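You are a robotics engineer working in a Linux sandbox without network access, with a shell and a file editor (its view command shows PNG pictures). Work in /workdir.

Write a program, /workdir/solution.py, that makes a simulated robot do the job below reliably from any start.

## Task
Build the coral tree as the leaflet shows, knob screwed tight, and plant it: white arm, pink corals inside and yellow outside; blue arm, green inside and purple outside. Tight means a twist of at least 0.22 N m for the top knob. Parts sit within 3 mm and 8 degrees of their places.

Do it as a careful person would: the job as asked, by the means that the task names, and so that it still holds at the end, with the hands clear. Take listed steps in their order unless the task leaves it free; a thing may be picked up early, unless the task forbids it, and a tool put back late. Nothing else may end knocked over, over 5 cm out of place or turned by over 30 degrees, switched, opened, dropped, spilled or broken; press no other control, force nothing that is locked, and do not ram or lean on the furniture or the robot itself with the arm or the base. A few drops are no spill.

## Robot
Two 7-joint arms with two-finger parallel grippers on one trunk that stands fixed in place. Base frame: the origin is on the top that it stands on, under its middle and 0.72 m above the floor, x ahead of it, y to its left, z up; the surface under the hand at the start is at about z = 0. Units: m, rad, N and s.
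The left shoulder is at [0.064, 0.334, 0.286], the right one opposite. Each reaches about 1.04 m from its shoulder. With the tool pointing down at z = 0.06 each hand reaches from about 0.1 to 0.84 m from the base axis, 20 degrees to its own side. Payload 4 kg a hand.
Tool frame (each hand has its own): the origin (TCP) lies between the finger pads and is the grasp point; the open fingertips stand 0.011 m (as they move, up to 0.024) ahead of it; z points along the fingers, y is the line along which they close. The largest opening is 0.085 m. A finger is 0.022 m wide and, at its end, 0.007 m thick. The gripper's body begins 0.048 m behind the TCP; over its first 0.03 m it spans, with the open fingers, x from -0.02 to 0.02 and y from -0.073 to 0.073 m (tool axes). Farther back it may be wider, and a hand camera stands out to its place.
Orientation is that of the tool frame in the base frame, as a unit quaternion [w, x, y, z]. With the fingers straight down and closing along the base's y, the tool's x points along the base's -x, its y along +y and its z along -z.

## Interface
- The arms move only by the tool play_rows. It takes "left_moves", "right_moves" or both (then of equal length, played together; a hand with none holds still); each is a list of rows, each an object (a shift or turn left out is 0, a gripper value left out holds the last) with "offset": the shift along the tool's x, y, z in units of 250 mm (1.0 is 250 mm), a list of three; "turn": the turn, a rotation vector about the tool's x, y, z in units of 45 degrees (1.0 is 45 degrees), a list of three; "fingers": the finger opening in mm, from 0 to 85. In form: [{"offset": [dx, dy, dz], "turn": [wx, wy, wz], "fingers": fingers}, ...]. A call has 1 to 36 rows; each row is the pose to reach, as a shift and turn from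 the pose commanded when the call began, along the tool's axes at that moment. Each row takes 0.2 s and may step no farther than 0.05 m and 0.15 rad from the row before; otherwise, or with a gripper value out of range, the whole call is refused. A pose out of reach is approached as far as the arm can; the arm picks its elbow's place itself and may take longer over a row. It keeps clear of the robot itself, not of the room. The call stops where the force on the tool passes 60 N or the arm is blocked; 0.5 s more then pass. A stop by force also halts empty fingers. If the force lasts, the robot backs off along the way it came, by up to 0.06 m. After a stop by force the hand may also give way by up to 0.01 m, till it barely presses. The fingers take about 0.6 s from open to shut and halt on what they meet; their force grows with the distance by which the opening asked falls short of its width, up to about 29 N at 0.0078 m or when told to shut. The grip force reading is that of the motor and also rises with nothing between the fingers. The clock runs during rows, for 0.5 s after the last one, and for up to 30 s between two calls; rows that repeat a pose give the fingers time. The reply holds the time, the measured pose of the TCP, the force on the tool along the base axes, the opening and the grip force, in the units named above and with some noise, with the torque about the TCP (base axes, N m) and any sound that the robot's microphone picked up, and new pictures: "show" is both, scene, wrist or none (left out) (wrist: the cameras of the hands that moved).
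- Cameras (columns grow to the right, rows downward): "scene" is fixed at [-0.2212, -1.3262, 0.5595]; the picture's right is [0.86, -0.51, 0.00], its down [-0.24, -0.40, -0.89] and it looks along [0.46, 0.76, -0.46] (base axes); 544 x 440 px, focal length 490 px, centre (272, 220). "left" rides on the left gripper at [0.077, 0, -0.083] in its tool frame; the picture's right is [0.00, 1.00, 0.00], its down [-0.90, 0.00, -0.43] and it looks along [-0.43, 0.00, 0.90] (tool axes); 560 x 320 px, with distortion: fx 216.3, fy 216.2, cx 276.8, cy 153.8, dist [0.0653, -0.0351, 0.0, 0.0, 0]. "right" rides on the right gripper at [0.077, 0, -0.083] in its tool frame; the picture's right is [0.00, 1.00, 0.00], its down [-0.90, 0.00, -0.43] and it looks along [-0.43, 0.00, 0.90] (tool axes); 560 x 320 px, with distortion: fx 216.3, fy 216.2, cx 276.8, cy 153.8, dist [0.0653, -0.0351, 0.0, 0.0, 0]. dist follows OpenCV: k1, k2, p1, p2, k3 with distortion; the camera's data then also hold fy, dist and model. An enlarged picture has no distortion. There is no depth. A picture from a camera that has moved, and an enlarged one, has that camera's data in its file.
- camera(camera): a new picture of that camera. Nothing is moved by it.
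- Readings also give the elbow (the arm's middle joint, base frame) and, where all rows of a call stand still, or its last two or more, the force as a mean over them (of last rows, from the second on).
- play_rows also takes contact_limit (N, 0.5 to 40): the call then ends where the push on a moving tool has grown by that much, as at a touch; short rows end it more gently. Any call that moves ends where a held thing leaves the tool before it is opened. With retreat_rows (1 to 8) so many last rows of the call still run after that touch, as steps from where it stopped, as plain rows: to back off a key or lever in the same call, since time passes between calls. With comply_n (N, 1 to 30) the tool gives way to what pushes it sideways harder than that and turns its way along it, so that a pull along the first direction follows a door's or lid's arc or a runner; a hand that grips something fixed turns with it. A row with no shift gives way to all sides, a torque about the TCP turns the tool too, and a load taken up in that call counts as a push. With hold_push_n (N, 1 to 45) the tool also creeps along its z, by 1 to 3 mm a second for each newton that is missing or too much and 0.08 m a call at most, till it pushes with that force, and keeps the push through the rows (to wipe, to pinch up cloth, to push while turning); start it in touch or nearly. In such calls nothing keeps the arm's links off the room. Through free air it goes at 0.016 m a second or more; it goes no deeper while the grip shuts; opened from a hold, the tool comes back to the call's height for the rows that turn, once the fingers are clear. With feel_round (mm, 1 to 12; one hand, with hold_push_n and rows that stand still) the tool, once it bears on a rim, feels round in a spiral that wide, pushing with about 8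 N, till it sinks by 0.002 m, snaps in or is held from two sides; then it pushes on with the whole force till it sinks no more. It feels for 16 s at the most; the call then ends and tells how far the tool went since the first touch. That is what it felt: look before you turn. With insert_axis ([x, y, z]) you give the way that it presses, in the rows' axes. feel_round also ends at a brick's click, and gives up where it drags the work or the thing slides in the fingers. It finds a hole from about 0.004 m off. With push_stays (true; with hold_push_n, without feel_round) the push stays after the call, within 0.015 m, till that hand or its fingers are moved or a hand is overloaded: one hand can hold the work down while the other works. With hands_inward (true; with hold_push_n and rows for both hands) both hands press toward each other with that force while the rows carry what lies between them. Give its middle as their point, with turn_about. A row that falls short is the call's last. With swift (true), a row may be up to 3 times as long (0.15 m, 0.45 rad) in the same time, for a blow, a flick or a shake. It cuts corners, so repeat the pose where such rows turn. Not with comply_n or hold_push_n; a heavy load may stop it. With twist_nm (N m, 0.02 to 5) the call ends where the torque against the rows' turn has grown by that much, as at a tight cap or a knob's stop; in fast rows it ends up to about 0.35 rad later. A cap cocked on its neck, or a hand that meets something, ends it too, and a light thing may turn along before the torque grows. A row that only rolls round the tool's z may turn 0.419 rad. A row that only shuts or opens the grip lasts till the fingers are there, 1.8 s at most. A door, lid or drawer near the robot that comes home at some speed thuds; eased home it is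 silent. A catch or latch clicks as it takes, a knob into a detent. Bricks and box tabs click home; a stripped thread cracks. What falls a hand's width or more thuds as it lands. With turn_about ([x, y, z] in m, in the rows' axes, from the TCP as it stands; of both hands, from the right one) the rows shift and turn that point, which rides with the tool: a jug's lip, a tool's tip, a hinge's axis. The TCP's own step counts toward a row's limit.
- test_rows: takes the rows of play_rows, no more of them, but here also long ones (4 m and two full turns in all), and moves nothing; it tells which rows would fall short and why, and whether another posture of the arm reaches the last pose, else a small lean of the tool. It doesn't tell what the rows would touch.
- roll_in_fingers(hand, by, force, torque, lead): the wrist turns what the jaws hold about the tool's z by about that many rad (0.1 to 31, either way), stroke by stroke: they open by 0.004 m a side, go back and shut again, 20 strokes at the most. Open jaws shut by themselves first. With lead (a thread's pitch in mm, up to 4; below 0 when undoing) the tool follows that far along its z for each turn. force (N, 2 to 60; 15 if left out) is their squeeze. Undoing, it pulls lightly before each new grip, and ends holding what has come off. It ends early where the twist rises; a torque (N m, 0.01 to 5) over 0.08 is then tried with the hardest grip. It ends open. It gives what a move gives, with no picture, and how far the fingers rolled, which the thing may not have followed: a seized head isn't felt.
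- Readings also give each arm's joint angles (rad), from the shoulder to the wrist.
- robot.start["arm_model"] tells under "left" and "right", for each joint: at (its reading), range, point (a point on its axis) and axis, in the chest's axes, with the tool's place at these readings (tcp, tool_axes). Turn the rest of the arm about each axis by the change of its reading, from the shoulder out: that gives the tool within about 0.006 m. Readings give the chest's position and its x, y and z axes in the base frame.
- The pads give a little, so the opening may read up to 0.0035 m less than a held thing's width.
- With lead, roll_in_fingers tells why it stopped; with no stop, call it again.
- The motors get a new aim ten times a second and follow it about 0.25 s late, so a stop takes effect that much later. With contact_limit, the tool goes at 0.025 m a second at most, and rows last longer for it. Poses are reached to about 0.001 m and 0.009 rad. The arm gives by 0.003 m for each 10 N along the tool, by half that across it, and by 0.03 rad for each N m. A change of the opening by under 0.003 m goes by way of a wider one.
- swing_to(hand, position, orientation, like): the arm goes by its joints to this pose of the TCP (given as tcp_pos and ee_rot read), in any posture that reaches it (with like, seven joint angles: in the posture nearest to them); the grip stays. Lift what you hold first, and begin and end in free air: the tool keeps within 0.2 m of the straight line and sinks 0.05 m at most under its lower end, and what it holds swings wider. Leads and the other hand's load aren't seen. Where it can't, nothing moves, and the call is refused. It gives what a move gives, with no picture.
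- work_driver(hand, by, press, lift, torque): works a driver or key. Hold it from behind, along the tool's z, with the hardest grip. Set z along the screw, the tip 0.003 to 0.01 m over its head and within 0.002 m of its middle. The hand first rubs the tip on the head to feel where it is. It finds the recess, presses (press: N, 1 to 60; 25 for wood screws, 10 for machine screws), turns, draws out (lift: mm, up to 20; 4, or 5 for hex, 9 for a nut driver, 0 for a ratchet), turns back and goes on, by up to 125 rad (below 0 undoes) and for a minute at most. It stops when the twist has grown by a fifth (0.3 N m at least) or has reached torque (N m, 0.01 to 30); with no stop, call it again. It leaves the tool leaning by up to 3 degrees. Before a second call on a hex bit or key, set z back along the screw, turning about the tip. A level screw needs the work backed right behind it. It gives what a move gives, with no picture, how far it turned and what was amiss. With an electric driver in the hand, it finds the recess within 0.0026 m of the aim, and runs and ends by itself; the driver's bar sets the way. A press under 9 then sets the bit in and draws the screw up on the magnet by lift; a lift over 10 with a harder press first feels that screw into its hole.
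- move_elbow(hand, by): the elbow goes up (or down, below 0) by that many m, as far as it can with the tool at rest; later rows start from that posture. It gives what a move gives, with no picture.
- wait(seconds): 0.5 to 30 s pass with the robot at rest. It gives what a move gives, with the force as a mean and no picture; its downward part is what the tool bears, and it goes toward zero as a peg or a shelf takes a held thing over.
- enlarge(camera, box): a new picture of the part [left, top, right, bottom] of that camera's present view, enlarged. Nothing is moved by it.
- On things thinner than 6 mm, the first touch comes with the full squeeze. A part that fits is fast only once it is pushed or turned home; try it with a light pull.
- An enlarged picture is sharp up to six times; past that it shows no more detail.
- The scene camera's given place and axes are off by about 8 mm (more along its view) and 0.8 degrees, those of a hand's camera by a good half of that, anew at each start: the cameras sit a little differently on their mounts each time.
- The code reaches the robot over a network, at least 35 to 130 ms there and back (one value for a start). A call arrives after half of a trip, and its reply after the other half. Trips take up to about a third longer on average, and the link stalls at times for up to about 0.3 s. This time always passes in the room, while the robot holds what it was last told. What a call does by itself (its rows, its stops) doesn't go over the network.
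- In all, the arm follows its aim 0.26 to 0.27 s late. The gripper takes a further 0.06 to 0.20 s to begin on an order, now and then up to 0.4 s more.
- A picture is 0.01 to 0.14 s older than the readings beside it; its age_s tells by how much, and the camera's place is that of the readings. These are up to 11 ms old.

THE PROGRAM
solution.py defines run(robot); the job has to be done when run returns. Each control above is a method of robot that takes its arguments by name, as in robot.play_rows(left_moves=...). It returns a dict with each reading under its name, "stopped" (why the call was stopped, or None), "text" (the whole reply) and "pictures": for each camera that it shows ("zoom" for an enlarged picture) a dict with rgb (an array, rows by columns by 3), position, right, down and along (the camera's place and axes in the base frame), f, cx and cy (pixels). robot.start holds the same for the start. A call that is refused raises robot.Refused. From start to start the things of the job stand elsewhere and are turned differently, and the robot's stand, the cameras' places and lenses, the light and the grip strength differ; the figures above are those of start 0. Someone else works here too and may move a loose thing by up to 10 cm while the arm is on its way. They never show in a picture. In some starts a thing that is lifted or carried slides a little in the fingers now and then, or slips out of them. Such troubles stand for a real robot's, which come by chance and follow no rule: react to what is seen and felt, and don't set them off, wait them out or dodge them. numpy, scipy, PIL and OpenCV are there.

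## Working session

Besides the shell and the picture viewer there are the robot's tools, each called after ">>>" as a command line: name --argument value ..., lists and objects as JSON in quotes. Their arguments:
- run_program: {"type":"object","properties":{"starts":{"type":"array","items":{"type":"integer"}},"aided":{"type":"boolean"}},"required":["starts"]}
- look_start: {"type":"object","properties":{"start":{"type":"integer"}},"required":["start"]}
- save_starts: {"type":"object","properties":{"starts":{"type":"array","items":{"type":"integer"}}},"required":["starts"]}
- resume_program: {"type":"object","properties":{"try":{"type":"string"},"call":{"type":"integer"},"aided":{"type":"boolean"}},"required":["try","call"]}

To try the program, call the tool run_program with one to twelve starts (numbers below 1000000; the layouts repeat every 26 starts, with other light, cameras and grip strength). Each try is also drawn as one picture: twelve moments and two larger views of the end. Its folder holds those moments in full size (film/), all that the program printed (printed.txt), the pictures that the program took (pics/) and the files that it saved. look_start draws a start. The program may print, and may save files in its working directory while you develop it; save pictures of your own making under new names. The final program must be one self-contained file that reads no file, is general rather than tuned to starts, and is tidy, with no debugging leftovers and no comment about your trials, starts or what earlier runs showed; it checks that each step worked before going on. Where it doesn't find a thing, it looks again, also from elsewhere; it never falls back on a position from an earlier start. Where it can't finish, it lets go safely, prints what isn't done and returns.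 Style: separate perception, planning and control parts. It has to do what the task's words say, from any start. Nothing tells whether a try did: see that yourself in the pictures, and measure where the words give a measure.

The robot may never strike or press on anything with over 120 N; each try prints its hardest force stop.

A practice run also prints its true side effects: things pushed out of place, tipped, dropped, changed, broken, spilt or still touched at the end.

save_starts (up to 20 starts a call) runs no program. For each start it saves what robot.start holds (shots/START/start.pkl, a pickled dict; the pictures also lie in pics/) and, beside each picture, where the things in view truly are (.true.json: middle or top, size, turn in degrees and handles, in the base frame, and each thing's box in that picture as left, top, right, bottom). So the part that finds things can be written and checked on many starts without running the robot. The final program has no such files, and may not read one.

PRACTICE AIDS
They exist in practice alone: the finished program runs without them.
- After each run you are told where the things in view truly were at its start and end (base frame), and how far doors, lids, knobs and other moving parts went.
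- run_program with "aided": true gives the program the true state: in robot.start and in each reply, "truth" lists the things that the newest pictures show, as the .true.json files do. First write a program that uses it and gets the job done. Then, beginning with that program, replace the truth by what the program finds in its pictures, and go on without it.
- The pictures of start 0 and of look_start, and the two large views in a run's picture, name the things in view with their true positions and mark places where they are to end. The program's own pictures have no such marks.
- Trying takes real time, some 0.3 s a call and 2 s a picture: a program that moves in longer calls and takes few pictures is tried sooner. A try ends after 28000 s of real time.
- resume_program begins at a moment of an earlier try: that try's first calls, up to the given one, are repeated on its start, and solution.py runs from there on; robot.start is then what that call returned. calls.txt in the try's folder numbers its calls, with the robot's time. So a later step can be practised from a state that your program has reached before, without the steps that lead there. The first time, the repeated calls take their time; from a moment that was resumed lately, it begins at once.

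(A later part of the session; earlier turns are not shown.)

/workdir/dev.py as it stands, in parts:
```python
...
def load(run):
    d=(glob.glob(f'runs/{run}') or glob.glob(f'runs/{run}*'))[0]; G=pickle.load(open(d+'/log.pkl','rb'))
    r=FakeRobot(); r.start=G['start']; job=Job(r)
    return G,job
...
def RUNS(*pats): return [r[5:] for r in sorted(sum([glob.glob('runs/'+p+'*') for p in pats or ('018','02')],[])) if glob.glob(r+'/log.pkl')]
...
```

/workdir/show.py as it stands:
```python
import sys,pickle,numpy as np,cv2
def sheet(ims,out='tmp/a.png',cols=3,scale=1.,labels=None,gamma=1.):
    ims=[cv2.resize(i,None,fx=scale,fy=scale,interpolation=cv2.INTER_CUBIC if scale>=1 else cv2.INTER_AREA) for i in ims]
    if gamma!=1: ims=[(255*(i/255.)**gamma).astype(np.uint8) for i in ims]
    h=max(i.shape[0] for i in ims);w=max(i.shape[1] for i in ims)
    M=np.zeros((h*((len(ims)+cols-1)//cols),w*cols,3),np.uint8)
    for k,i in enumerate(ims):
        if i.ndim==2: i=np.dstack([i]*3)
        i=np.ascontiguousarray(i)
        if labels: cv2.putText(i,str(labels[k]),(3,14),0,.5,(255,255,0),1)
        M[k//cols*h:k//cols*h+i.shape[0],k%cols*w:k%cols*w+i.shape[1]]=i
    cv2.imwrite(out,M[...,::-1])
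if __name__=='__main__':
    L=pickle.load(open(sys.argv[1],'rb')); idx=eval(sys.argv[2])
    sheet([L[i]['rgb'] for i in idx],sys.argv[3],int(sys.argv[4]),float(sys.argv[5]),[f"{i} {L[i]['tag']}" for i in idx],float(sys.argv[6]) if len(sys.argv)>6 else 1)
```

>>> run_program --starts '[0,3]' --aided true

```text
start 0: the program ran to its end; ended at 692 s after 306 calls; force stops 0; side effects: none; picture: runs/022_start0/film.png
truly, at the start (base frame, m): ballast weight middle [0.162, -0.366, 0.008], turned -104.0 degrees; ballast weight middle [0.395, -0.311, 0.008], turned -84.0 degrees; long collar middle [0.105, -0.747, 0.025], turned -65.0 degrees; white arm middle [0.248, -0.917, 0.006], turned -6.0 degrees; long collar middle [0.161, -0.674, 0.025], turned -97.0 degrees; blue arm middle [0.273, -0.825, 0.006], turned 1.0 degrees; short collar middle [0.298, -0.75, 0.013], turned -85.0 degrees; number tag middle [0.337, -0.678, 0.004], turned -88.0 degrees; pink coral middle [0.186, -0.188, 0.033], turned -103.0 degrees; pink coral middle [0.304, -0.158, 0.033], turned -53.0 degrees; yellow coral middle [0.356, -0.171, 0.041], turned -103.0 degrees; yellow coral middle [0.238, -0.2, 0.041], turned -53.0 degrees; green coral middle [0.199, -0.133, 0.029], turned -103.0 degrees; green coral middle [0.291, -0.213, 0.029], turned -53.0 degrees; purple coral middle [0.251, -0.146, 0.037], turned -103.0 degrees; purple coral middle [0.343, -0.225, 0.037], turned -53.0 degrees
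truly, at the end (base frame, m): ballast weight middle [0.162, -0.366, 0.008], turned -104.0 degrees; ballast weight middle [0.395, -0.311, 0.008], turned -84.0 degrees; long collar middle [0.499, -0.899, 0.025], turned -60.0 degrees; white arm middle [0.248, -0.917, 0.006], turned -6.0 degrees; long collar middle [0.1, -0.773, 0.025], turned -103.0 degrees; blue arm middle [0.273, -0.825, 0.006], turned 1.0 degrees; short collar middle [0.175, -0.693, 0.013], turned -89.0 degrees; number tag middle [0.078, -0.653, 0.004], turned -124.0 degrees; pink coral middle [0.185, -0.187, 0.033], turned -106.0 degrees; pink coral middle [0.369, -0.733, 0.014], turned 140.0 degrees; yellow coral middle [0.132, -0.629, 0.035], turned 157.0 degrees; yellow coral middle [0.238, -0.198, 0.041], turned -42.0 degrees; green coral middle [0.19, -0.151, 0.038], turned 128.0 degrees; green coral middle [0.298, -0.692, 0.023], turned 124.0 degrees; purple coral middle [0.238, -0.08, 0.014], turned 79.0 degrees; purple coral middle [0.263, -0.774, 0.031], turned 165.0 degrees
Not done: ballast weight, ballast weight, long collar, white arm, long collar, blue arm, short collar, number tag, top knob, pink coral, pink coral, yellow coral, yellow coral, green coral, green coral, purple coral, purple coral, tightening the knob.
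sim 692 s, real 463 s, 306 calls, 66 pictures

start 3: the program ran to its end; ended at 696 s after 321 calls; force stops 0; side effects: none; picture: runs/022_start3/film.png
truly, at the start (base frame, m): ballast weight middle [0.108, 0.061, 0.008], turned -117.0 degrees; ballast weight middle [0.415, 0.061, 0.008], turned -117.0 degrees; long collar middle [0.146, -0.329, 0.025], turned -69.0 degrees; white arm middle [0.312, -0.529, 0.006], turned 11.0 degrees; long collar middle [0.131, -0.197, 0.025], turned -87.0 degrees; blue arm middle [0.321, -0.422, 0.006], turned 0.0 degrees; short collar middle [0.341, -0.318, 0.013], turned -67.0 degrees; number tag middle [0.403, -0.213, 0.004], turned -81.0 degrees; pink coral middle [0.287, 0.199, 0.033], turned -103.0 degrees; pink coral middle [0.405, 0.229, 0.033], turned -53.0 degrees; yellow coral middle [0.457, 0.216, 0.041], turned -103.0 degrees; yellow coral middle [0.339, 0.186, 0.041], turned -53.0 degrees; green coral middle [0.299, 0.254, 0.029], turned -103.0 degrees; green coral middle [0.392, 0.174, 0.029], turned -53.0 degrees; purple coral middle [0.352, 0.241, 0.037], turned -103.0 degrees; purple coral middle [0.445, 0.162, 0.037], turned -53.0 degrees
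truly, at the end (base frame, m): ballast weight middle [0.108, 0.061, 0.008], turned -117.0 degrees; ballast weight middle [0.415, 0.061, 0.008], turned -117.0 degrees; long collar middle [0.057, 0.193, 0.015], turned 64.0 degrees; white arm middle [0.312, -0.529, 0.006], turned 11.0 degrees; long collar middle [0.185, -0.053, 0.025], turned -121.0 degrees; blue arm middle [0.321, -0.422, 0.006], turned 0.0 degrees; short collar middle [0.205, 0.038, 0.013], turned 1.0 degrees; number tag middle [0.369, -0.287, 0.004], turned -84.0 degrees; pink coral middle [0.287, 0.2, 0.033], turned -118.0 degrees; pink coral middle [0.426, -0.009, 0.014], turned 34.0 degrees; yellow coral middle [0.327, 0.079, 0.012], turned 171.0 degrees; yellow coral middle [0.338, 0.189, 0.041], turned -42.0 degrees; green coral middle [0.281, 0.238, 0.038], turned -68.0 degrees; green coral middle [0.38, 0.114, 0.014], turned -124.0 degrees; purple coral middle [0.416, 0.314, 0.013], turned -112.0 degrees; purple coral middle [0.457, -0.083, 0.017], turned -88.0 degrees
Not done: ballast weight, ballast weight, long collar, white arm, long collar, blue arm, short collar, number tag, top knob, pink coral, pink coral, yellow coral, yellow coral, green coral, green coral, purple coral, purple coral, tightening the knob.
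sim 696 s, real 461 s, 321 calls, 66 pictures
```

```bash
cd /workdir && grep -h -E "!!|TRUTH" runs/022_*/log.txt | cut -c1-260 | sed -e "s/'box.*//" | head -40; cat > t23.py <<'E'
from dev import *
ims=[];lab=[]
for run in RUNS('022'):
    G,job=load(run)
    for i,p in enumerate(G['pics']):
        if 'inspect' in p['tag'] and 'inspect' not in G['pics'][i-1]['tag'] and i>10:
            h,w=p['rgb'].shape[:2]; ims.append(cv2.resize(p['rgb'],(280,160),interpolation=cv2.INTER_AREA)); lab.append(run[-1]+':%d'%i)
sheet(ims,'tmp/a.png',6,1,lab)
E
python t23.py
```

```text
 108.5 TRUTH None
 161.1 TRUTH {'name': 'long collar', 'centre': [0.499, -0.899, 0.025], 'size': [0.03, 0.03, 0.05], 'yaw': -60.0, 'tilt': 0, 'foot_top_z': [0.0, 0.05]}
 197.6 TRUTH {'name': 'long collar', 'centre': [0.1, -0.773, 0.025], 'size': [0.03, 0.03, 0.05], 'yaw': -103.0, 'tilt': 0, 'foot_top_z': [0.0, 0.05]}
 232.8 TRUTH {'name': 'short collar', 'centre': [0.175, -0.693, 0.013], 'size': [0.03, 0.03, 0.025], 'yaw': -89.0, 'tilt': 0, 'foot_top_z': [0.0, 0.025]}
 274.2 TRUTH {'name': 'number tag', 'centre': [0.078, -0.653, 0.004], 'size': [0.048, 0.048, 0.008], 'yaw': -124.0, 'tilt': 0, 'foot_top_z': [0.0, 0.008]}
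 325.2 TRUTH {'name': 'pink coral', 'centre': [0.369, -0.733, 0.014], 'size': [0.028, 0.028, 0.054], 'yaw': 140.0, 'tilt': 90, 'foot_top_z': [-0.003, 0.03]}
 371.6 TRUTH {'name': 'green coral', 'centre': [0.298, -0.692, 0.023], 'size': [0.028, 0.028, 0.046], 'yaw': 124.0, 'tilt': 0, 'foot_top_z': [0.0, 0.046]}
 418.3 TRUTH {'name': 'yellow coral', 'centre': [0.132, -0.629, 0.035], 'size': [0.028, 0.029, 0.069], 'yaw': 157.0, 'tilt': 0, 'foot_top_z': [0.0, 0.069]}
 473.0 TRUTH {'name': 'purple coral', 'centre': [0.263, -0.774, 0.031], 'size': [0.031, 0.028, 0.061], 'yaw': 165.0, 'tilt': 0, 'foot_top_z': [0.0, 0.061]}
 523.3 TRUTH {'name': 'pink coral', 'centre': [0.184, -0.187, 0.033], 'size': [0.028, 0.028, 0.054], 'yaw': -104.0, 'tilt': 0, 'foot_top_z': [0.006, 0.06]}
 563.3 TRUTH {'name': 'green coral', 'centre': [0.19, -0.151, 0.038], 'size': [0.028, 0.028, 0.046], 'yaw': 128.0, 'tilt': 95, 'foot_top_z': [0.021, 0.056]}
 615.7 TRUTH {'name': 'yellow coral', 'centre': [0.238, -0.199, 0.041], 'size': [0.028, 0.029, 0.069], 'yaw': -42.0, 'tilt': 0, 'foot_top_z': [0.006, 0.075]}
 663.5 TRUTH {'name': 'purple coral', 'centre': [0.238, -0.08, 0.014], 'size': [0.031, 0.028, 0.061], 'yaw': 79.0, 'tilt': 90, 'foot_top_z': [-0.004, 0.031]}
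  99.3 TRUTH None
 149.9 TRUTH {'name': 'long collar', 'centre': [0.185, -0.053, 0.025], 'size': [0.03, 0.03, 0.05], 'yaw': -121.0, 'tilt': 0, 'foot_top_z': [0.0, 0.05]}
 210.5 TRUTH {'name': 'long collar', 'centre': [0.185, -0.053, 0.025], 'size': [0.03, 0.03, 0.05], 'yaw': -121.0, 'tilt': 0, 'foot_top_z': [0.0, 0.05]}
 264.8 TRUTH {'name': 'short collar', 'centre': [0.205, 0.038, 0.013], 'size': [0.03, 0.03, 0.025], 'yaw': 1.0, 'tilt': 0, 'foot_top_z': [0.0, 0.025]}
 308.5 TRUTH {'name': 'number tag', 'centre': [0.369, -0.287, 0.004], 'size': [0.048, 0.048, 0.008], 'yaw': -84.0, 'tilt': 0, 'foot_top_z': [0.0, 0.008]}
 353.5 TRUTH {'name': 'pink coral', 'centre': [0.426, -0.009, 0.014], 'size': [0.028, 0.028, 0.054], 'yaw': 34.0, 'tilt': 90, 'foot_top_z': [-0.003, 0.03]}
 396.0 TRUTH {'name': 'green coral', 'centre': [0.38, 0.114, 0.014], 'size': [0.028, 0.028, 0.046], 'yaw': -124.0, 'tilt': 97, 'foot_top_z': [-0.007, 0.036]}
 436.6 TRUTH {'name': 'yellow coral', 'centre': [0.327, 0.079, 0.012], 'size': [0.028, 0.029, 0.069], 'yaw': 171.0, 'tilt': 102, 'foot_top_z': [-0.013, 0.038]}
 479.1 TRUTH {'name': 'purple coral', 'centre': [0.457, -0.083, 0.017], 'size': [0.031, 0.028, 0.061], 'yaw': -88.0, 'tilt': 75, 'foot_top_z': [-0.01, 0.043]}
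 534.6 TRUTH {'name': 'pink coral', 'centre': [0.288, 0.199, 0.033], 'size': [0.028, 0.028, 0.054], 'yaw': -119.0, 'tilt': 0, 'foot_top_z': [0.006, 0.06]}
 583.5 TRUTH {'name': 'green coral', 'centre': [0.282, 0.237, 0.038], 'size': [0.028, 0.028, 0.046], 'yaw': -68.0, 'tilt': 97, 'foot_top_z': [0.019, 0.058]}
 622.2 TRUTH {'name': 'yellow coral', 'centre': [0.339, 0.188, 0.041], 'size': [0.028, 0.029, 0.069], 'yaw': -42.0, 'tilt': 0, 'foot_top_z': [0.006, 0.075]}
 669.4 TRUTH {'name': 'purple coral', 'centre': [0.416, 0.314, 0.013], 'size': [0.031, 0.028, 0.061], 'yaw': -112.0, 'tilt': 93, 'foot_top_z': [-0.007, 0.034]}
```

View /workdir/tmp/a.png

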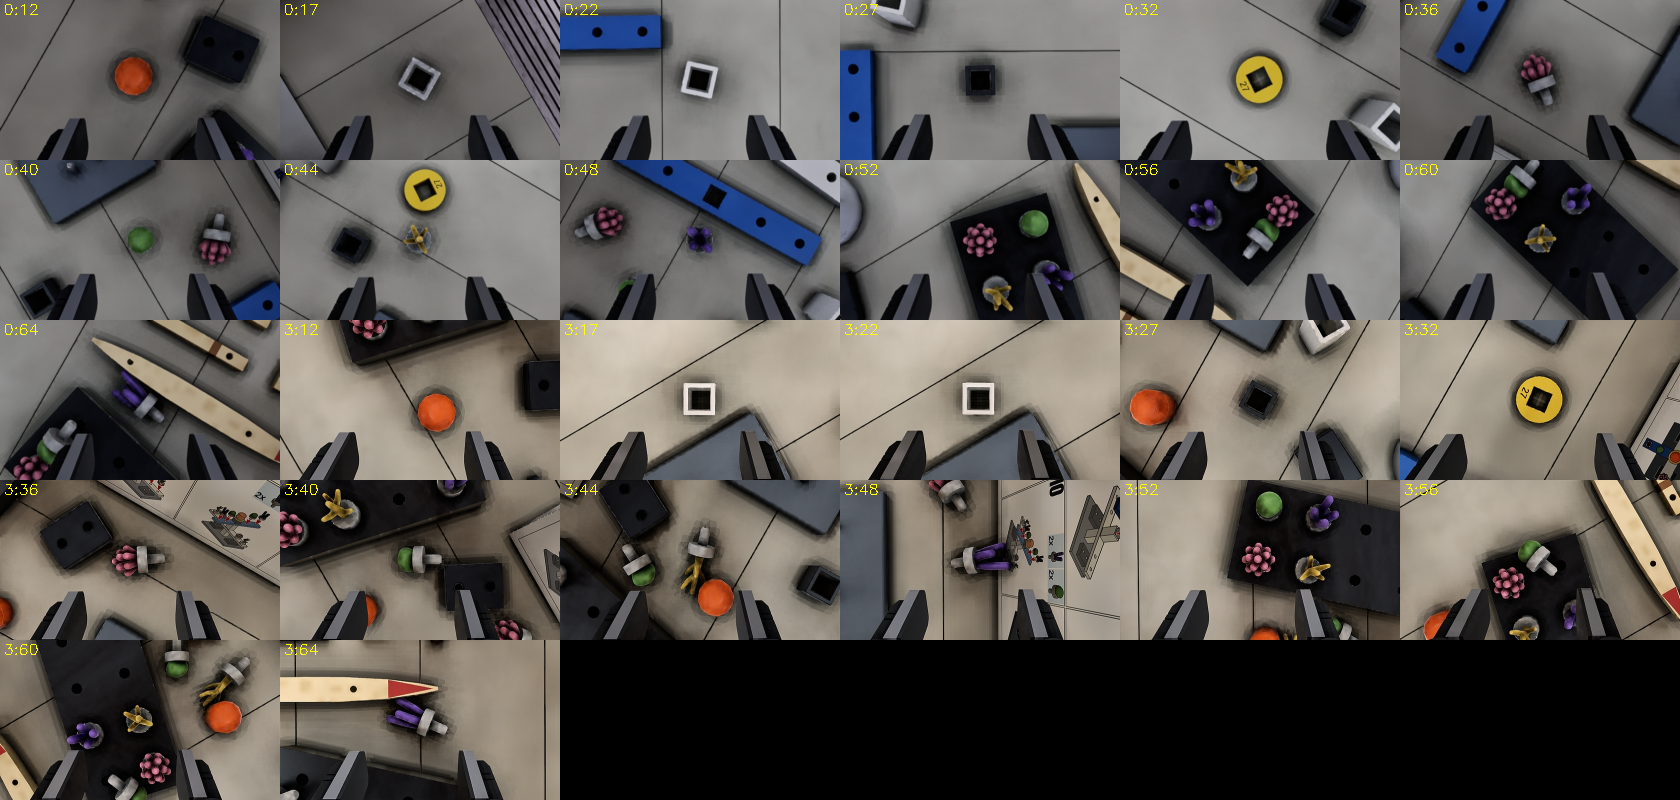

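```bash
cd /workdir && ls && wc -l src/* && cat src/7_job.py
```

```text
ba0.py
build.py
core.py
dev.py
dropx.py
ed.py
ev.sh
fit.py
lg.sh
logx.py
mkscenes.py
mock.py
mont.py
ov.py
pics
rect.py
runs
scenes
sh.py
shots
show.py
solution.py
src
st.py
start0
t1.py
t10.py
t11.py
t12.py
t13.py
t14.py
t15.py
t16.py
t17.py
t18.py
t19.py
t2.py
t20.py
t21.py
t22.py
t23.py
t3.py
t4.py
t5.py
t6.py
t7.py
t8.py
t9.py
tmp
topview.py
xlib.py
  177 src/1_geometry.py
  221 src/2_kit.py
  410 src/3_perception.py
  264 src/4_scene.py
  433 src/5_planning.py
  198 src/6_control.py
  293 src/7_job.py
 1996 total


class Pilot:
    """Brings one arm at a time through free air to where it is needed; the other one waits out of the way."""

    def __init__(self, planner):
        self.planner = planner

    def travel(self, arm, goal):
        for other in self.planner.arms:
            if other is not arm:
                self.park(other)
        arm.is_parked = False
        self.follow_route(arm, goal)

    def park(self, arm):
        if not arm.is_parked:
            self.follow_route(arm, self.planner.parking_pose(arm))
            arm.is_parked = True

    def follow_route(self, arm, goal):
        for floor in (0.25, 0.4) if self.planner.scene.lost() else (0.0, 0.2, 0.3, 0.4):
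            route = self.planner.route(arm, goal, floor)
            if route is None:
                break
            up, postures, down = route
            for pose in up[1:]:
                arm.go(pose)
            if all(arm.swing_in_stages(posture) for posture in postures):
                for pose in down[1:]:
                    arm.go(pose)
                return
        raise Mishap("there is no clear way for the arm")


# ======================================================================================
# The job
# ======================================================================================

OTHERS = (WEIGHT, LONG_COLLAR, SHORT_COLLAR)


class Lookout:
    """Takes the cameras to where they can tell the scene what it lacks."""

    def __init__(self, planner, pilot):
        self.planner, self.pilot, self.scene, self.arms = planner, pilot, planner.scene, planner.arms

    def look_at(self, arm, point, away, radius, facing=None):
        """A view from above of what lies within that radius of the point."""
        pose, _ = self.planner.viewpoint(arm, point, away, facing)
        if pose is None:
            raise Mishap("there is no place to look from")
        self.pilot.travel(arm, pose)
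        if arm.camera.gains is None:
            arm.photograph().balance()
        return arm.photograph(point + ring(radius, 0))

    def glance(self, point, away, radius, facing=None):
        """Like look_at with the handier arm; gives a list, which is empty if no camera can get there."""
        costs = {arm: self.planner.viewpoint(arm, point, away, facing)[1] + 2 * arm.price for arm in self.arms}
        arm = min(costs, key=costs.get)
        if costs[arm] == math.inf:
            return []
        self.calibrate(arm)
        return [self.look_at(arm, point, away, radius, facing)]

    def inspect(self, point, radius):
        """Close views from above, if it can be done with the hand turned both ways, so that errors cancel."""
        for away in (0.25, 0.45):
            for view in self.glance(point, away, radius):
                return [view] + self.glance(point, away, radius, math.atan2(view.tool[1, 0], view.tool[0, 0]))
        return []

    def calibrate(self, arm):
        """Calibrates the arm's camera, if that is still to be done, on the things that the other one has measured."""
        if arm.camera.is_calibrated:
            return
        near, far = sorted((thing.middle for thing in self.scene.things if thing.kind in (STAND, TRAY)),
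                           key=lambda point: abs(point - arm.kinematics.shoulder)[1])
        shots = ((near, 0.26, 0.13, np.pi / 2), (near, 0.45, 0.3, np.pi), (near, 0.26, 0.13, -np.pi / 2),
                 ((near + far) / 2, 0.42, 0.3, 0), (far, 0.36, 0.16, None))
        views = [self.look_at(arm, point, away, radius, facing) for point, away, radius, facing in shots
                 if self.planner.viewpoint(arm, point, away, facing)[0] is not None]
        arm.camera.is_calibrated = self.scene.calibrate(views, is_first=False)

    def survey(self):
        """Finds the leaflet and all things of the kit, and calibrates the first camera."""
        scene, arm, views = self.scene, self.arms[0], []
        for each in self.arms:
            each.move(shift(z=UNKNOWN_HEIGHT + 0.08 - each.pose[2, 3]) @ each.pose)
        for y in (-0.3, 0.1, -0.7, 0.4):
            views.append(self.look_at(arm, np.array([0.26, y, 0]), 0.48, 0.35, 0))
            scene.discover(views[-1:], [STAND], 0.5)
            if scene.all(STAND):
                break
        else:
            raise Mishap("the stand is not to be seen")
        stand = scene.all(STAND)[0]
        views += [self.look_at(arm, stand.middle + y * Y, 0.47, 0.26, np.pi) for y in (-0.28, 0.0, 0.28)]
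        scene.note_leaflet(views[-3:])
        scene.fence()
        views += [self.look_at(arm, stand.middle + 0.08 * Z, 0.23, 0.115, facing) for facing in (np.pi / 2, -np.pi / 2)]
        scene.calibrate(views)
        scene.note_leaflet(views[:-2])
        scene.discover(views[:-2], LANDMARKS)
        arm.camera.is_calibrated = scene.calibrate(views)
        scene.fence()
        scene.discover(views, OTHERS)
        for kind in LANDMARKS + OTHERS:
            while kind in scene.missing():
                scene.things.append(Thing(kind, self.hunt(kind, stand.middle, views)))
                scene.fence()
        scene.read_tray(views)

    def hunt(self, kind, around, views=()):
        """The pose of a thing of this kind: looks in those views, around the point, and then all over the table."""
        ys = np.arange(-0.5, 0.6, 0.25) + self.scene.all(STAND)[0].middle[1]
        places = [(np.array([x, y, 0]), facing) for y in ys for x, facing in ((0.12, 0), (0.38, np.pi))]
        places = [(around * (1, 1, 0), None)] + sorted(places, key=lambda place: np.linalg.norm(place[0] - around))
        tried = []
        for point, facing in [(None, None)] * bool(views) + places:
            if point is not None:
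                views = self.glance(point, 0.45, 0.24, facing)
            for seen in self.scene.candidates(views, kind)[:2]:
                middle = apply(seen.pose, kind.middle)
                if seen.quality > 0.3 and all(np.linalg.norm(middle - other) > 0.02 for other in tried):
                    tried.append(middle)
                    close = self.inspect(middle + Z * kind.corners[:, 2].max() / 2, kind.radius + 0.04)
                    for again in self.scene.candidates(close, kind)[:1]:
                        if again.quality > (0.42 if seen.quality > 0.55 else 0.55):
                            return again.pose
        raise Mishap(f"the {kind.name} is not to be found")

    def find_lost(self):
        for thing in self.scene.lost():
            pose = self.hunt(thing.kind, thing.middle)
            alike = [pose @ way for way in Seat(pose, thing.kind.fits or 1).ways]
            self.scene.move(thing, min(alike, key=lambda each: angle(each, thing.pose)))
            thing.state = "loose"
            self.scene.fence()

    def review(self, thing):
        """Looks from above whether the thing and those round it are where they should be."""
        top = np.r_[thing.root.middle[:2], max(solid.high[2] for solid in thing.root.solids)]
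        self.scene.review(self.inspect(top, 0.13))


class Job:
    def __init__(self, robot):
        self.arms = [Arm(robot, side) for side in ("right", "left")]
        self.scene = Scene(TRUNK + [arm.kinematics.column for arm in self.arms])
        self.planner = Planner(self.scene, self.arms)
        self.pilot = Pilot(self.planner)
        self.lookout = Lookout(self.planner, self.pilot)
        self.is_tight = False

    def fetch(self, plan):
        """Takes the thing and lifts it."""
        arm, thing, grip, scene = plan.arm, plan.thing, plan.grip, self.scene
        self.lookout.calibrate(arm)
        arm.set_fingers(plan.pick.opening)
        self.pilot.travel(arm, plan.pick.hover)
        views = [arm.photograph()]
        is_there = not scene.lacks(views, thing) if thing.kind.peg else scene.update(views, thing)
        pick = is_there and self.planner.pick(arm, self.planner.room(arm, [thing]), thing, grip)
        if not pick:
            raise Mishap(f"the {thing.kind.name} is not where it was")
        if pick.opening != plan.pick.opening:
            arm.set_fingers(pick.opening)
        arm.go(pick.hover)
        try:
            if arm.move(pick.grasp, CAREFUL, contact_limit=5):
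                raise Mishap(f"the hand met something on its way to the {thing.kind.name}")
            if not (thing.kind.peg or scene.is_at_hand(arm.photograph(), thing)):
                raise Mishap(f"the {thing.kind.name} is not between the fingers")
            arm.set_fingers(0.0)
            if abs(arm.opening - grip.width) > 0.0035:
                raise Mishap(f"the fingers did not close on the {thing.kind.name}")
        except Mishap:
            arm.set_fingers(pick.opening)
            arm.move(pick.hover, 0.1)
            raise
        arm.load, arm.in_hand = thing, between_pads(thing.kind, inverse(arm.pose) @ thing.pose)
        thing.state, thing.base = "held", None
        arm.go(shift(z=0.02) @ pick.grasp, 0.05)
        arm.go(pick.hover)

    def check_aim(self, arm, seat):
        """Looks from above the seat at the load and the seat. Gives whether the seat is where it should be."""
        kind, view = arm.load.kind, arm.photograph()
        if kind in ARMS:
            seen = locate_held(view, kind, arm.in_hand)
            if seen.quality < 0.4:
                raise Mishap(f"the {kind.name} has shifted in the fingers")
            arm.in_hand = inverse(view.tool) @ seen.pose
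        if kind.peg:
            return self.scene.update_by_hole(view, seat.base, seat.place)
        return seat.base is None or self.scene.follow(view, seat.base)

    def deliver(self, arm, seat, turned):
        """Brings the arm's load into the seat and lets go of it there."""
        thing = arm.load

        def goal():
            return seat.pose @ turned @ inverse(arm.in_hand)

        for is_last in (seat.base is None, True):
            self.pilot.travel(arm, above_seat(goal(), seat))
            if self.check_aim(arm, seat) or is_last:
                arm.go(above_seat(goal(), seat))
                is_in, has_felt = arm.insert(goal(), seat.depth)
                if is_in:
                    break
                arm.rise(above_seat(goal(), seat)[2, 3] - arm.pose[2, 3])
            if not is_last:
                self.lookout.review(seat.base)
            if is_last or not seat.base.stands:
                raise Mishap(f"the {thing.kind.name} does not go into its place")
        thing.pose, thing.base, arm.load = seat.pose @ turned, seat.base, None
        thing.state = "loose" if seat.base is None or seat.base.kind is TRAY else "fitted"
        opening = arm.opening + RELEASE
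        if thing.kind is KNOB and seat.base:
            self.is_tight = arm.screw_tight(1.5 * TIGHT)
        arm.set_fingers(opening)
        arm.rise(max(seat.depth + 0.035, 0.08))
        if seat.base and has_felt:
            self.lookout.review(seat.base)
            if not seat.base.stands:
                thing.lose()

    def set_aside(self, arm):
        """Puts the arm's load down, at a free place if that can be done."""
        for seat in self.planner.free_places(arm.load, {}):
            turned = self.planner.put(arm, seat)
            if turned is not None:
                with suppress(Mishap):
                    self.deliver(arm, seat, turned)
                break
        if arm.load:
            with suppress(Mishap):
                arm.put_down()

    def carry_out(self, step):
        """Does one step of the leaflet."""
        for _ in range(12):
            self.lookout.find_lost()
            plan = self.planner.plan(step)
            if not plan:
                raise Mishap(f"no hand can bring the {step.kind.name} to its place")
            try:
                self.fetch(plan)
                self.deliver(plan.arm, plan.seat, plan.turned)
            except Mishap as mishap:
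                print(f"Trying again, as {mishap}.")
                self.planner.failed.append(plan)
                if plan.arm.load:
                    self.set_aside(plan.arm)
                if plan.thing.stands:
                    self.lookout.review(plan.thing)
            if step not in self.planner.open_steps():
                return
        raise Mishap(f"the {step.kind.name} did not reach its place in many attempts")

    def build(self):
        self.lookout.survey()
        stand, tray = self.scene.all(STAND) + self.scene.all(TRAY)
        for _ in range(3):
            for step in self.planner.open_steps():
                self.carry_out(step)
                if step.kind is KNOB:
                    self.lookout.review(stand)
                    self.lookout.review(tray)
            self.lookout.review(stand)
            if not self.planner.open_steps():
                break

    def finish(self):
        """Takes the hands clear and tells what is left undone."""
        for arm in self.arms:
            with suppress(Mishap):
                self.pilot.park(arm)
        left = [step.kind.name for step in self.planner.open_steps()] + ["tightening the knob"] * (not self.is_tight)
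        print("Not done: " + ", ".join(left) + "." if left else "The coral tree is built, tight and planted.")


def run(robot):
    job = Job(robot)
    try:
        job.build()
    except (Mishap, robot.Refused) as reason:
        print(f"Giving up, as {reason}.")
    job.finish()
```

```bash
cd /workdir && cat src/1_geometry.py src/2_kit.py
```

```text
"""Builds the coral tree as its leaflet shows, screws the knob tight and plants the corals.

The file has six parts: geometry, the kit, perception, planning, control and the job itself.
Poses are 4 x 4 matrices in the base frame unless said otherwise; units are m, rad, N and N m.
"""
import itertools
import math
from contextlib import contextmanager, suppress
from dataclasses import dataclass, field, replace
from functools import lru_cache

import cv2
import numpy as np
from scipy.optimize import least_squares, linear_sum_assignment
from scipy.spatial.transform import Rotation

# ======================================================================================
# Geometry
# ======================================================================================

X, Y, Z = np.eye(3)
DEGREE = np.pi / 180


def frame(position=(0, 0, 0), rotation=None):
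    pose = np.eye(4)
    pose[:3, 3] = position
    if rotation is not None:
        pose[:3, :3] = rotation
    return pose


def shift(x=0.0, y=0.0, z=0.0):
    return frame((x, y, z))


def turn(vector):
    return frame(rotation=cv2.Rodrigues(np.asarray(vector, float))[0])


def twist(six):
    """The pose given by a shift and a rotation vector."""
    return frame(six[:3]) @ turn(six[3:])


def on_table(x, y, yaw=0.0, z=0.0):
    return twist((x, y, z, 0, 0, yaw))


def inverse(pose):
    return frame(-pose[:3, 3] @ pose[:3, :3], pose[:3, :3].T)


def apply(pose, points):
    return np.asarray(points) @ pose[:3, :3].T + pose[:3, 3]


def rotation_vector(pose):
    return Rotation.from_matrix(pose[:3, :3]).as_rotvec()


def distance(a, b):
    return float(np.linalg.norm(a[:3, 3] - b[:3, 3]))


def angle(a, b):
    return float(np.arccos(np.clip((np.sum(a[:3, :3] * b[:3, :3]) - 1) / 2, -1, 1)))


def step_between(a, b):
    """The shift and rotation vector that lead from a to b, in a's axes."""
    step = inverse(a) @ b
    return np.r_[step[:3, 3], rotation_vector(step)]


def straight(a, b):
    """Poses along the straight way from a to b."""
    n = math.ceil(max(distance(a, b) / 0.02, angle(a, b) / 0.12, 1))
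    step = step_between(a, b)
    return [a @ twist(step * k / n) for k in range(n + 1)]


def pointing_down(yaw, tilt=0.0):
    """Tool axes with the fingers down; a positive tilt brings the camera over the fingertips."""
    return turn(Z * yaw) @ turn(Y * (np.pi + tilt))


def ring(radius, z, x=0.0, y=0.0, corners=24):
    a = np.arange(corners) * 2 * np.pi / corners
    return np.c_[x + radius * np.cos(a), y + radius * np.sin(a), np.full(corners, z)]


def rectangle(length, width, z):
    return np.array([(a * length / 2, b * width / 2, z) for a, b in ((1, 1), (-1, 1), (-1, -1), (1, -1))])


def ball(centre, radius):
    k = np.arange(160) + 0.5
    z = 1 - k / 80
    flat = np.sqrt(1 - z * z)
    return np.add(centre, radius * np.c_[flat * np.cos(2.39996 * k), flat * np.sin(2.39996 * k), z])


class Solid:
    """A box or an upright cylinder, kept as ten planes so that many are tested at once."""

    NORMALS = np.vstack([ring(1, 0, corners=8), Z, -Z])

    def __init__(self, pose, size, is_round=False):
        self.pose, self.size, self.is_round = pose, np.array(size, float), is_round
        reach = np.abs(self.NORMALS) @ self.size / 2
        if is_round:
            reach[:8] = self.size[0] / 2
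        normals = self.NORMALS @ pose[:3, :3].T
        self.planes = np.c_[normals, -reach - normals @ pose[:3, 3]].astype(np.float32)
        half = np.abs(pose[:3, :3]) @ self.size / 2
        self.low, self.high = pose[:3, 3] - half, pose[:3, 3] + half

    def moved(self, pose):
        return Solid(pose @ self.pose, self.size, self.is_round)

    def grown(self, margin):
        return Solid(self.pose, self.size + 2 * margin, self.is_round)

    def corners(self):
        shape = ring(0.5, 0, corners=12) if self.is_round else rectangle(1, 1, 0)
        return apply(self.pose, np.vstack([shape - Z / 2, shape + Z / 2]) * self.size)

    def gap(self, points):
        """A lower bound of each point's distance; below zero inside."""
        flat = np.reshape(points, (-1, 3)).astype(np.float32)
        return (self.planes[:, :3] @ flat.T + self.planes[:, 3:]).max(0).reshape(np.shape(points)[:-1])

    def spheres(self, largest=0.010):
        """Rows of (x, y, z, radius) that fill the solid and mark its corners."""
        radius = min(largest, self.size.min() / 2)
        room = self.size / 2 - radius
        axes = [np.linspace(-r, r, int(np.ceil(2 * r / (1.6 * radius) - 1e-6)) + 1) for r in room]
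        centres = np.array(list(itertools.product(*axes)))
        if self.is_round:
            out = np.linalg.norm(centres[:, :2], axis=1, keepdims=True)
            centres[:, :2] *= np.minimum(1, room[0] / (out + 1e-9))
        return np.vstack([np.insert(apply(self.pose, centres), 3, radius, axis=1),
                          np.insert(self.corners(), 3, 0, axis=1)])


def block(xs, ys, zs):
    spans = np.array([xs, ys, zs], float)
    return Solid(frame(spans.mean(1)), np.ptp(spans, axis=1))


def slab(length, width, foot, top, x=0.0, y=0.0, is_round=False):
    return Solid(shift(x, y, (foot + top) / 2), (length, width, top - foot), is_round)


def cylinder(diameter, foot, top, x=0.0, y=0.0):
    return slab(diameter, diameter, foot, top, x, y, is_round=True)


def rod(start, end, diameter):
    along = np.subtract(end, start)
    axes = Rotation.align_vectors([along], [Z])[0].as_matrix()
    return Solid(frame(start + along / 2, axes), (diameter, diameter, np.linalg.norm(along)), is_round=True)


def hidden(eye, points, solids, margin=0.0):
    """For each point, whether one of the solids, grown by the margin, stands between it and the eye."""
    if not solids or not len(points):
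        return np.zeros(len(points), bool)
    planes = np.array([s.planes for s in solids], float)
    at_eye = (planes[..., :3] @ eye + planes[..., 3] - margin)[..., None]
    slope = planes[..., :3] @ (points - eye).T + 1e-12
    crossing = -at_eye / slope
    enter = np.where(slope < 0, crossing, 0).max(1)
    leave = np.where(slope > 0, crossing, 1).min(1)
    return (np.maximum(enter, 0) < np.minimum(leave, 0.985)).any(0)


# ======================================================================================
# The kit, the leaflet's steps and the shape of the robot
# ======================================================================================


@dataclass(eq=False)
class Contour:
    """A convex shape whose outline shows in a picture: one of its cues is higher inside than outside."""
    corners: np.ndarray
    cues: str                       # names, parted by spaces
    facing: np.ndarray = None       # set for a flat shape, which is seen from this side only
    is_hole: bool = False


@dataclass(eq=False)
class Kind:
    """A kind of thing. Its frame lies in the middle of its body's underside, x along the long side."""
    name: str
    size: tuple                     # of the body, which is what the fingers hold
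    colour: str
    contours: list
    fits: int = 2                   # in how many turns about z it fits its seat; 0 for any
    is_round: bool = False
    extras: list = field(default_factory=list)      # solids besides the body
    peg: float = 0.0                # length of the peg under the body

    def __post_init__(self):
        self.solids = [slab(*self.size[:2], 0, self.size[2], is_round=self.is_round)] + self.extras
        self.middle = Z * self.size[2] / 2
        self.corners = np.vstack([solid.corners() for solid in self.solids])
        self.grip_floor = 0.0018 if self.size[2] < 0.02 else max(0.005, self.size[2] - 0.028)
        self.radius = max(np.linalg.norm(c.corners - self.middle, axis=1).max() for c in self.contours)


def through_holes(height, square=True, round_at=(), radius=0.0055, colour="dark"):
    holes = []
    for z, facing in ((height, Z), (0.0, -Z)):
        shapes = [rectangle(0.021, 0.021, z)] * square + [ring(radius, z, x) for x in round_at]
        holes += [Contour(shape, "warm" if colour == "blue" else "dark", facing, is_hole=True) for shape in shapes]
    return holes


def bright_part(name, size, colour, fits, round_at=(), is_round=False):
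    """A part whose top face stands out from its shaded sides."""
    faces = [Contour(ring(size[0] / 2, z, corners=36) if is_round else rectangle(*size[:2], z), colour, facing)
             for z, facing in ((size[2], Z), (0.0, -Z))]
    return Kind(name, size, colour, faces + through_holes(size[2], True, round_at, colour=colour), fits, is_round)


def dark_part(name, size, fits, holes, bevel=0.0003):
    """A part of which the silhouette stands out."""
    corners = np.vstack([rectangle(size[0] - 2 * bevel, size[1] - 2 * bevel, z) for z in (bevel, size[2] - bevel)])
    return Kind(name, size, "dark", [Contour(corners, "dark")] + holes, fits)


@lru_cache(None)
def close_up(kind):
    """The kind as it shows between the fingers: with both its faces and its silhouette, against any background."""
    faces = [contour for contour in kind.contours if not contour.is_hole]
    if faces[0].facing is not None:
        more = [Contour(np.vstack([face.corners for face in faces]), kind.colour + " white dark")]
    else:
        more = [Contour(faces[0].corners[4:], "white dark", Z)] * (kind.colour == "dark")
    return replace(kind, contours=kind.contours + more)


@lru_cache(None)
def peg_hole(colour):
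    """The mouth of a hole for a coral's peg in a face of that colour."""
    return Kind("hole", (0.011, 0.011, 0.0), colour, through_holes(0.0, False, (0.0,), colour=colour)[:1], 0, True)


def coral(colour, height, limbs):
    """A grey disc with a peg below and coloured limbs above, each (start, end, radius) in mm."""
    contours = [Contour(np.vstack([ball(a, r), ball(b, r)]) / 1000, colour) for a, b, r in limbs]
    contours.append(Contour(np.vstack([ring(0.0137, 0.0005), ring(0.0137, 0.0075)]), "white"))
    return Kind(colour + " coral", (0.028, 0.028, 0.008), colour, contours, 0, True,
                [cylinder(0.027, 0.010, height), cylinder(0.010, -0.016, 0)], peg=0.016)


PLATE_TOP, POST_TOP, STUD_TOP, PIN_TOP = 0.012, 0.168, 0.185, 0.033
PINS = [(x, y) for x in (-0.072, 0.072) for y in (-0.016, 0.016)]
TRAY_HOLES = [shift(x, y, 0.022) for x in (-0.081, -0.027, 0.027, 0.081) for y in (-0.028, 0.028)]

STAND = Kind("stand", (0.22, 0.13, PLATE_TOP), "slate",
             [Contour(rectangle(0.219, 0.129, PLATE_TOP - 0.0003), "slate", Z),
              Contour(np.vstack([ring(0.004, POST_TOP), ring(0.004, STUD_TOP - 0.001)]), "white")],
             extras=[slab(0.02, 0.02, 0, POST_TOP), cylinder(0.009, POST_TOP, STUD_TOP)]
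             + [cylinder(0.009, 0, PIN_TOP, x, y) for x, y in PINS])
TRAY = dark_part("tray", (0.22, 0.11, 0.022), 2, [], 0.0008)
WEIGHT = dark_part("ballast weight", (0.06, 0.048, 0.016), 2, through_holes(0.016, False, (-0.016, 0.016), 0.005), 0.0005)
SHORT_COLLAR = dark_part("short collar", (0.03, 0.03, 0.025), 4, through_holes(0.025))
LONG_COLLAR = bright_part("long collar", (0.03, 0.03, 0.05), "white", 4)
WHITE_ARM = bright_part("white arm", (0.31, 0.036, 0.012), "white", 2, (-0.13, -0.08, 0.08, 0.13))
BLUE_ARM = bright_part("blue arm", (0.26, 0.036, 0.012), "blue", 2, (-0.11, -0.06, 0.06, 0.11))
TAG = bright_part("number tag", (0.048, 0.048, 0.008), "yellow", 4, is_round=True)
KNOB = Kind("top knob", (0.036, 0.036, 0.035), "orange",
            [Contour(np.vstack([ring(0.0177, 0.0), ring(0.0177, 0.026), ring(0.011, 0.035)]), "orange")], 0, True)
PINK = coral("pink", 0.038, [((0, 0, 21), (0, 0, 22), 15)])
GREEN = coral("green", 0.030, [((0, 0, 16), (0, 0, 17), 13)])
YELLOW = coral("yellow", 0.053, [((0, 0, 8), (0, 0, 50), 3)])
PURPLE = coral("purple", 0.045, [((0, 0, 8), (0, 0, 40), 8)])
ARMS, CORALS = (WHITE_ARM, BLUE_ARM), (PINK, GREEN, YELLOW, PURPLE)

LEAFLET_WIDTH, LEAFLET_SLOPE = 0.42, 62 * DEGREE
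THREAD_LENGTH, THREAD_PITCH = 0.005, 0.001
TIGHT = 0.22


@dataclass(eq=False)
class Step:
    """A step of the leaflet: a part sinks by `depth` into its seat, which is given in the frame of its base."""
    kind: Kind
    base: Kind
    seat: np.ndarray
    depth: float


def leaflet_steps():
    steps = [Step(WEIGHT, STAND, on_table(x, 0, 90 * DEGREE, PLATE_TOP), PIN_TOP - PLATE_TOP) for x in (-0.072, 0.072)]
    height = PLATE_TOP
    for kind, yaw in ((LONG_COLLAR, 0), (WHITE_ARM, 0), (LONG_COLLAR, 0), (BLUE_ARM, 90), (SHORT_COLLAR, 0), (TAG, 0)):
        steps.append(Step(kind, STAND, on_table(0, 0, yaw * DEGREE, height), STUD_TOP - height))
        height += kind.size[2]
    steps.append(Step(KNOB, STAND, shift(z=height + THREAD_LENGTH), STUD_TOP - height - THREAD_LENGTH))
    for kind, base, x in ((PINK, WHITE_ARM, 0.08), (YELLOW, WHITE_ARM, 0.13),
                          (GREEN, BLUE_ARM, 0.06), (PURPLE, BLUE_ARM, 0.11)):
        steps += [Step(kind, base, shift(side * x, 0, base.size[2]), kind.peg) for side in (-1, 1)]
    return steps


STEPS = leaflet_steps()
KIT = [STAND, TRAY] + [step.kind for step in STEPS]

CAMERA_MOUNT = shift(0.077, 0, -0.0827) @ turn(Y * -25.5 * DEGREE) @ turn(Z * 90 * DEGREE)
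TRUNK = [cylinder(0.11, 0, 0.1), block((-0.12, 0.08), (-0.03, 0.03), (0, 0.105)), rod((0, 0, 0.1), (-0.2, 0, 0.85), 0.06)]


def fingertip(opening):
    """How far the fingertips stand ahead of the TCP: they move on an arc."""
    return 0.05715 * np.sqrt(1 - ((opening / 2 - 0.0052) / 0.05715) ** 2) - 0.0327


def hand_shape(opening):
    """The hand in the tool frame, as three lists of solids: fingers, knuckles, and all behind them."""
    half, tip = opening / 2, fingertip(opening)
    fingers, knuckles = [], []
    for side in (-1, 1):
        fingers += [block((-0.011, 0.011), side * np.add(half, (0, 0.007)), (tip - 0.038, tip)),
                    block((-0.009, 0.009), side * np.add(half, (0.005, 0.0145)), (tip - 0.038, tip - 0.008))]
        knuckles += [block((-0.019, 0.019), side * np.add(half, (0, 0.034)), (tip - 0.054, tip - 0.036)),
                     block((-0.020, 0.020), (side * 0.3 * half, side * min(half + 0.046, 0.075)), (-0.056, tip - 0.050))]
    behind = [block((-0.020, 0.020), (-0.073, 0.073), (-0.100, -0.048)),        # body
              block((-0.055, -0.031), (-0.013, 0.013), (-0.126, -0.084)),       # cable socket
              block((0.067, 0.102), (-0.014, 0.014), (-0.119, -0.083)),         # hand camera
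              block((0.036, 0.072), (-0.010, 0.010), (-0.128, -0.098)),         # its stalk
              block((0.038, 0.081), (-0.047, 0.047), (-0.178, -0.142)),         # housing on the wrist
              cylinder(0.080, -0.150, -0.086)]                                  # coupling
    return fingers, knuckles, behind


class Kinematics:
    """An arm whose shoulder axes meet, as do those of its wrist; with all joints at zero it points straight up."""

    def __init__(self, model, chest):
        placed, points, axes = chest, [], []
        for reading, point, axis in zip(model["at"], model["point"], np.array(model["axis"])):
            points.append(apply(placed, point))
            axes.append(placed[:3, :3] @ axis)
            placed = placed @ frame(point) @ turn(-reading * axis) @ inverse(frame(point))
        tool = placed @ frame(model["tcp"], np.transpose(model["tool_axes"]))
        self.signs = np.sign(np.sum(axes, axis=1))
        self.shoulder = np.r_[points[0][:2], points[1][2]]
        self.lengths = np.diff([points[1][2], points[3][2], points[5][2], tool[2, 3]])
        self.flange = frame(rotation=tool[:3, :3])
        self.low, self.high = np.transpose(model["range"])
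        self.column = cylinder(0.115, 0, self.shoulder[2] + 0.14, *self.shoulder[:2])

    def forward(self, joints):
        """The places of the elbow and the wrist, and the tool's pose."""
        a = self.signs * joints
        pose, places = frame(self.shoulder), []
        for k, length in enumerate(self.lengths):
            pose = pose @ turn(Z * a[2 * k]) @ turn(Y * a[2 * k + 1]) @ shift(z=length)
            places.append(pose[:3, 3])
        return places[0], places[1], pose @ turn(Z * a[6]) @ self.flange

    def wrist(self, tool):
        return tool[:3, 3] - self.lengths[2] * tool[:3, 2]

    def solve(self, tool, near=None):
        """The joint angles that give this pose with the elbow up, or None; `near` keeps the wrist from flipping."""
        upper, fore, _ = self.lengths
        x, y, z = self.wrist(tool) - self.shoulder
        bend = (x * x + y * y + z * z - upper ** 2 - fore ** 2) / (2 * upper * fore)
        if abs(bend) > 0.95:
            return None
        swing, elbow = math.atan2(y, x), math.acos(bend)
        lift = math.atan2(math.hypot(x, y), z) - math.atan2(fore * math.sin(elbow), upper + fore * bend)
        rest = (turn(Z * swing) @ turn(Y * (lift + elbow))).T @ tool @ self.flange.T
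        side = math.copysign(1, rest[0, 2] if near is None else
                             rest[0, 2] * math.cos(near[4]) + rest[1, 2] * math.sin(self.signs[4] * near[4]))
        return self.signs * (swing, lift, 0, elbow, math.atan2(side * rest[1, 2], side * rest[0, 2]),
                             side * math.acos(max(-1, min(1, rest[2, 2]))),
                             math.atan2(side * rest[2, 1], -side * rest[2, 0]))

    def strain(self, joints):
        """A cost that rises near the joints' ends."""
        if joints is None:
            return math.inf
        left = np.minimum(joints - self.low, self.high - joints)
        left[3] = min(left[3], joints[3] - 0.3)
        return math.inf if left.min() < 0.03 else float((np.maximum(1 - left / 0.25, 0) ** 2).sum())

    def links(self, joints):
        """The column, the upper arm and the forearm as solids."""
        elbow, wrist, tool = self.forward(joints)
        ends = np.vstack([np.linspace(self.shoulder, elbow, 4), wrist, apply(tool, -0.15 * Z)])
        return [self.column] + [rod(a, b, 0.1) for a, b in zip(ends, ends[1:])]
```

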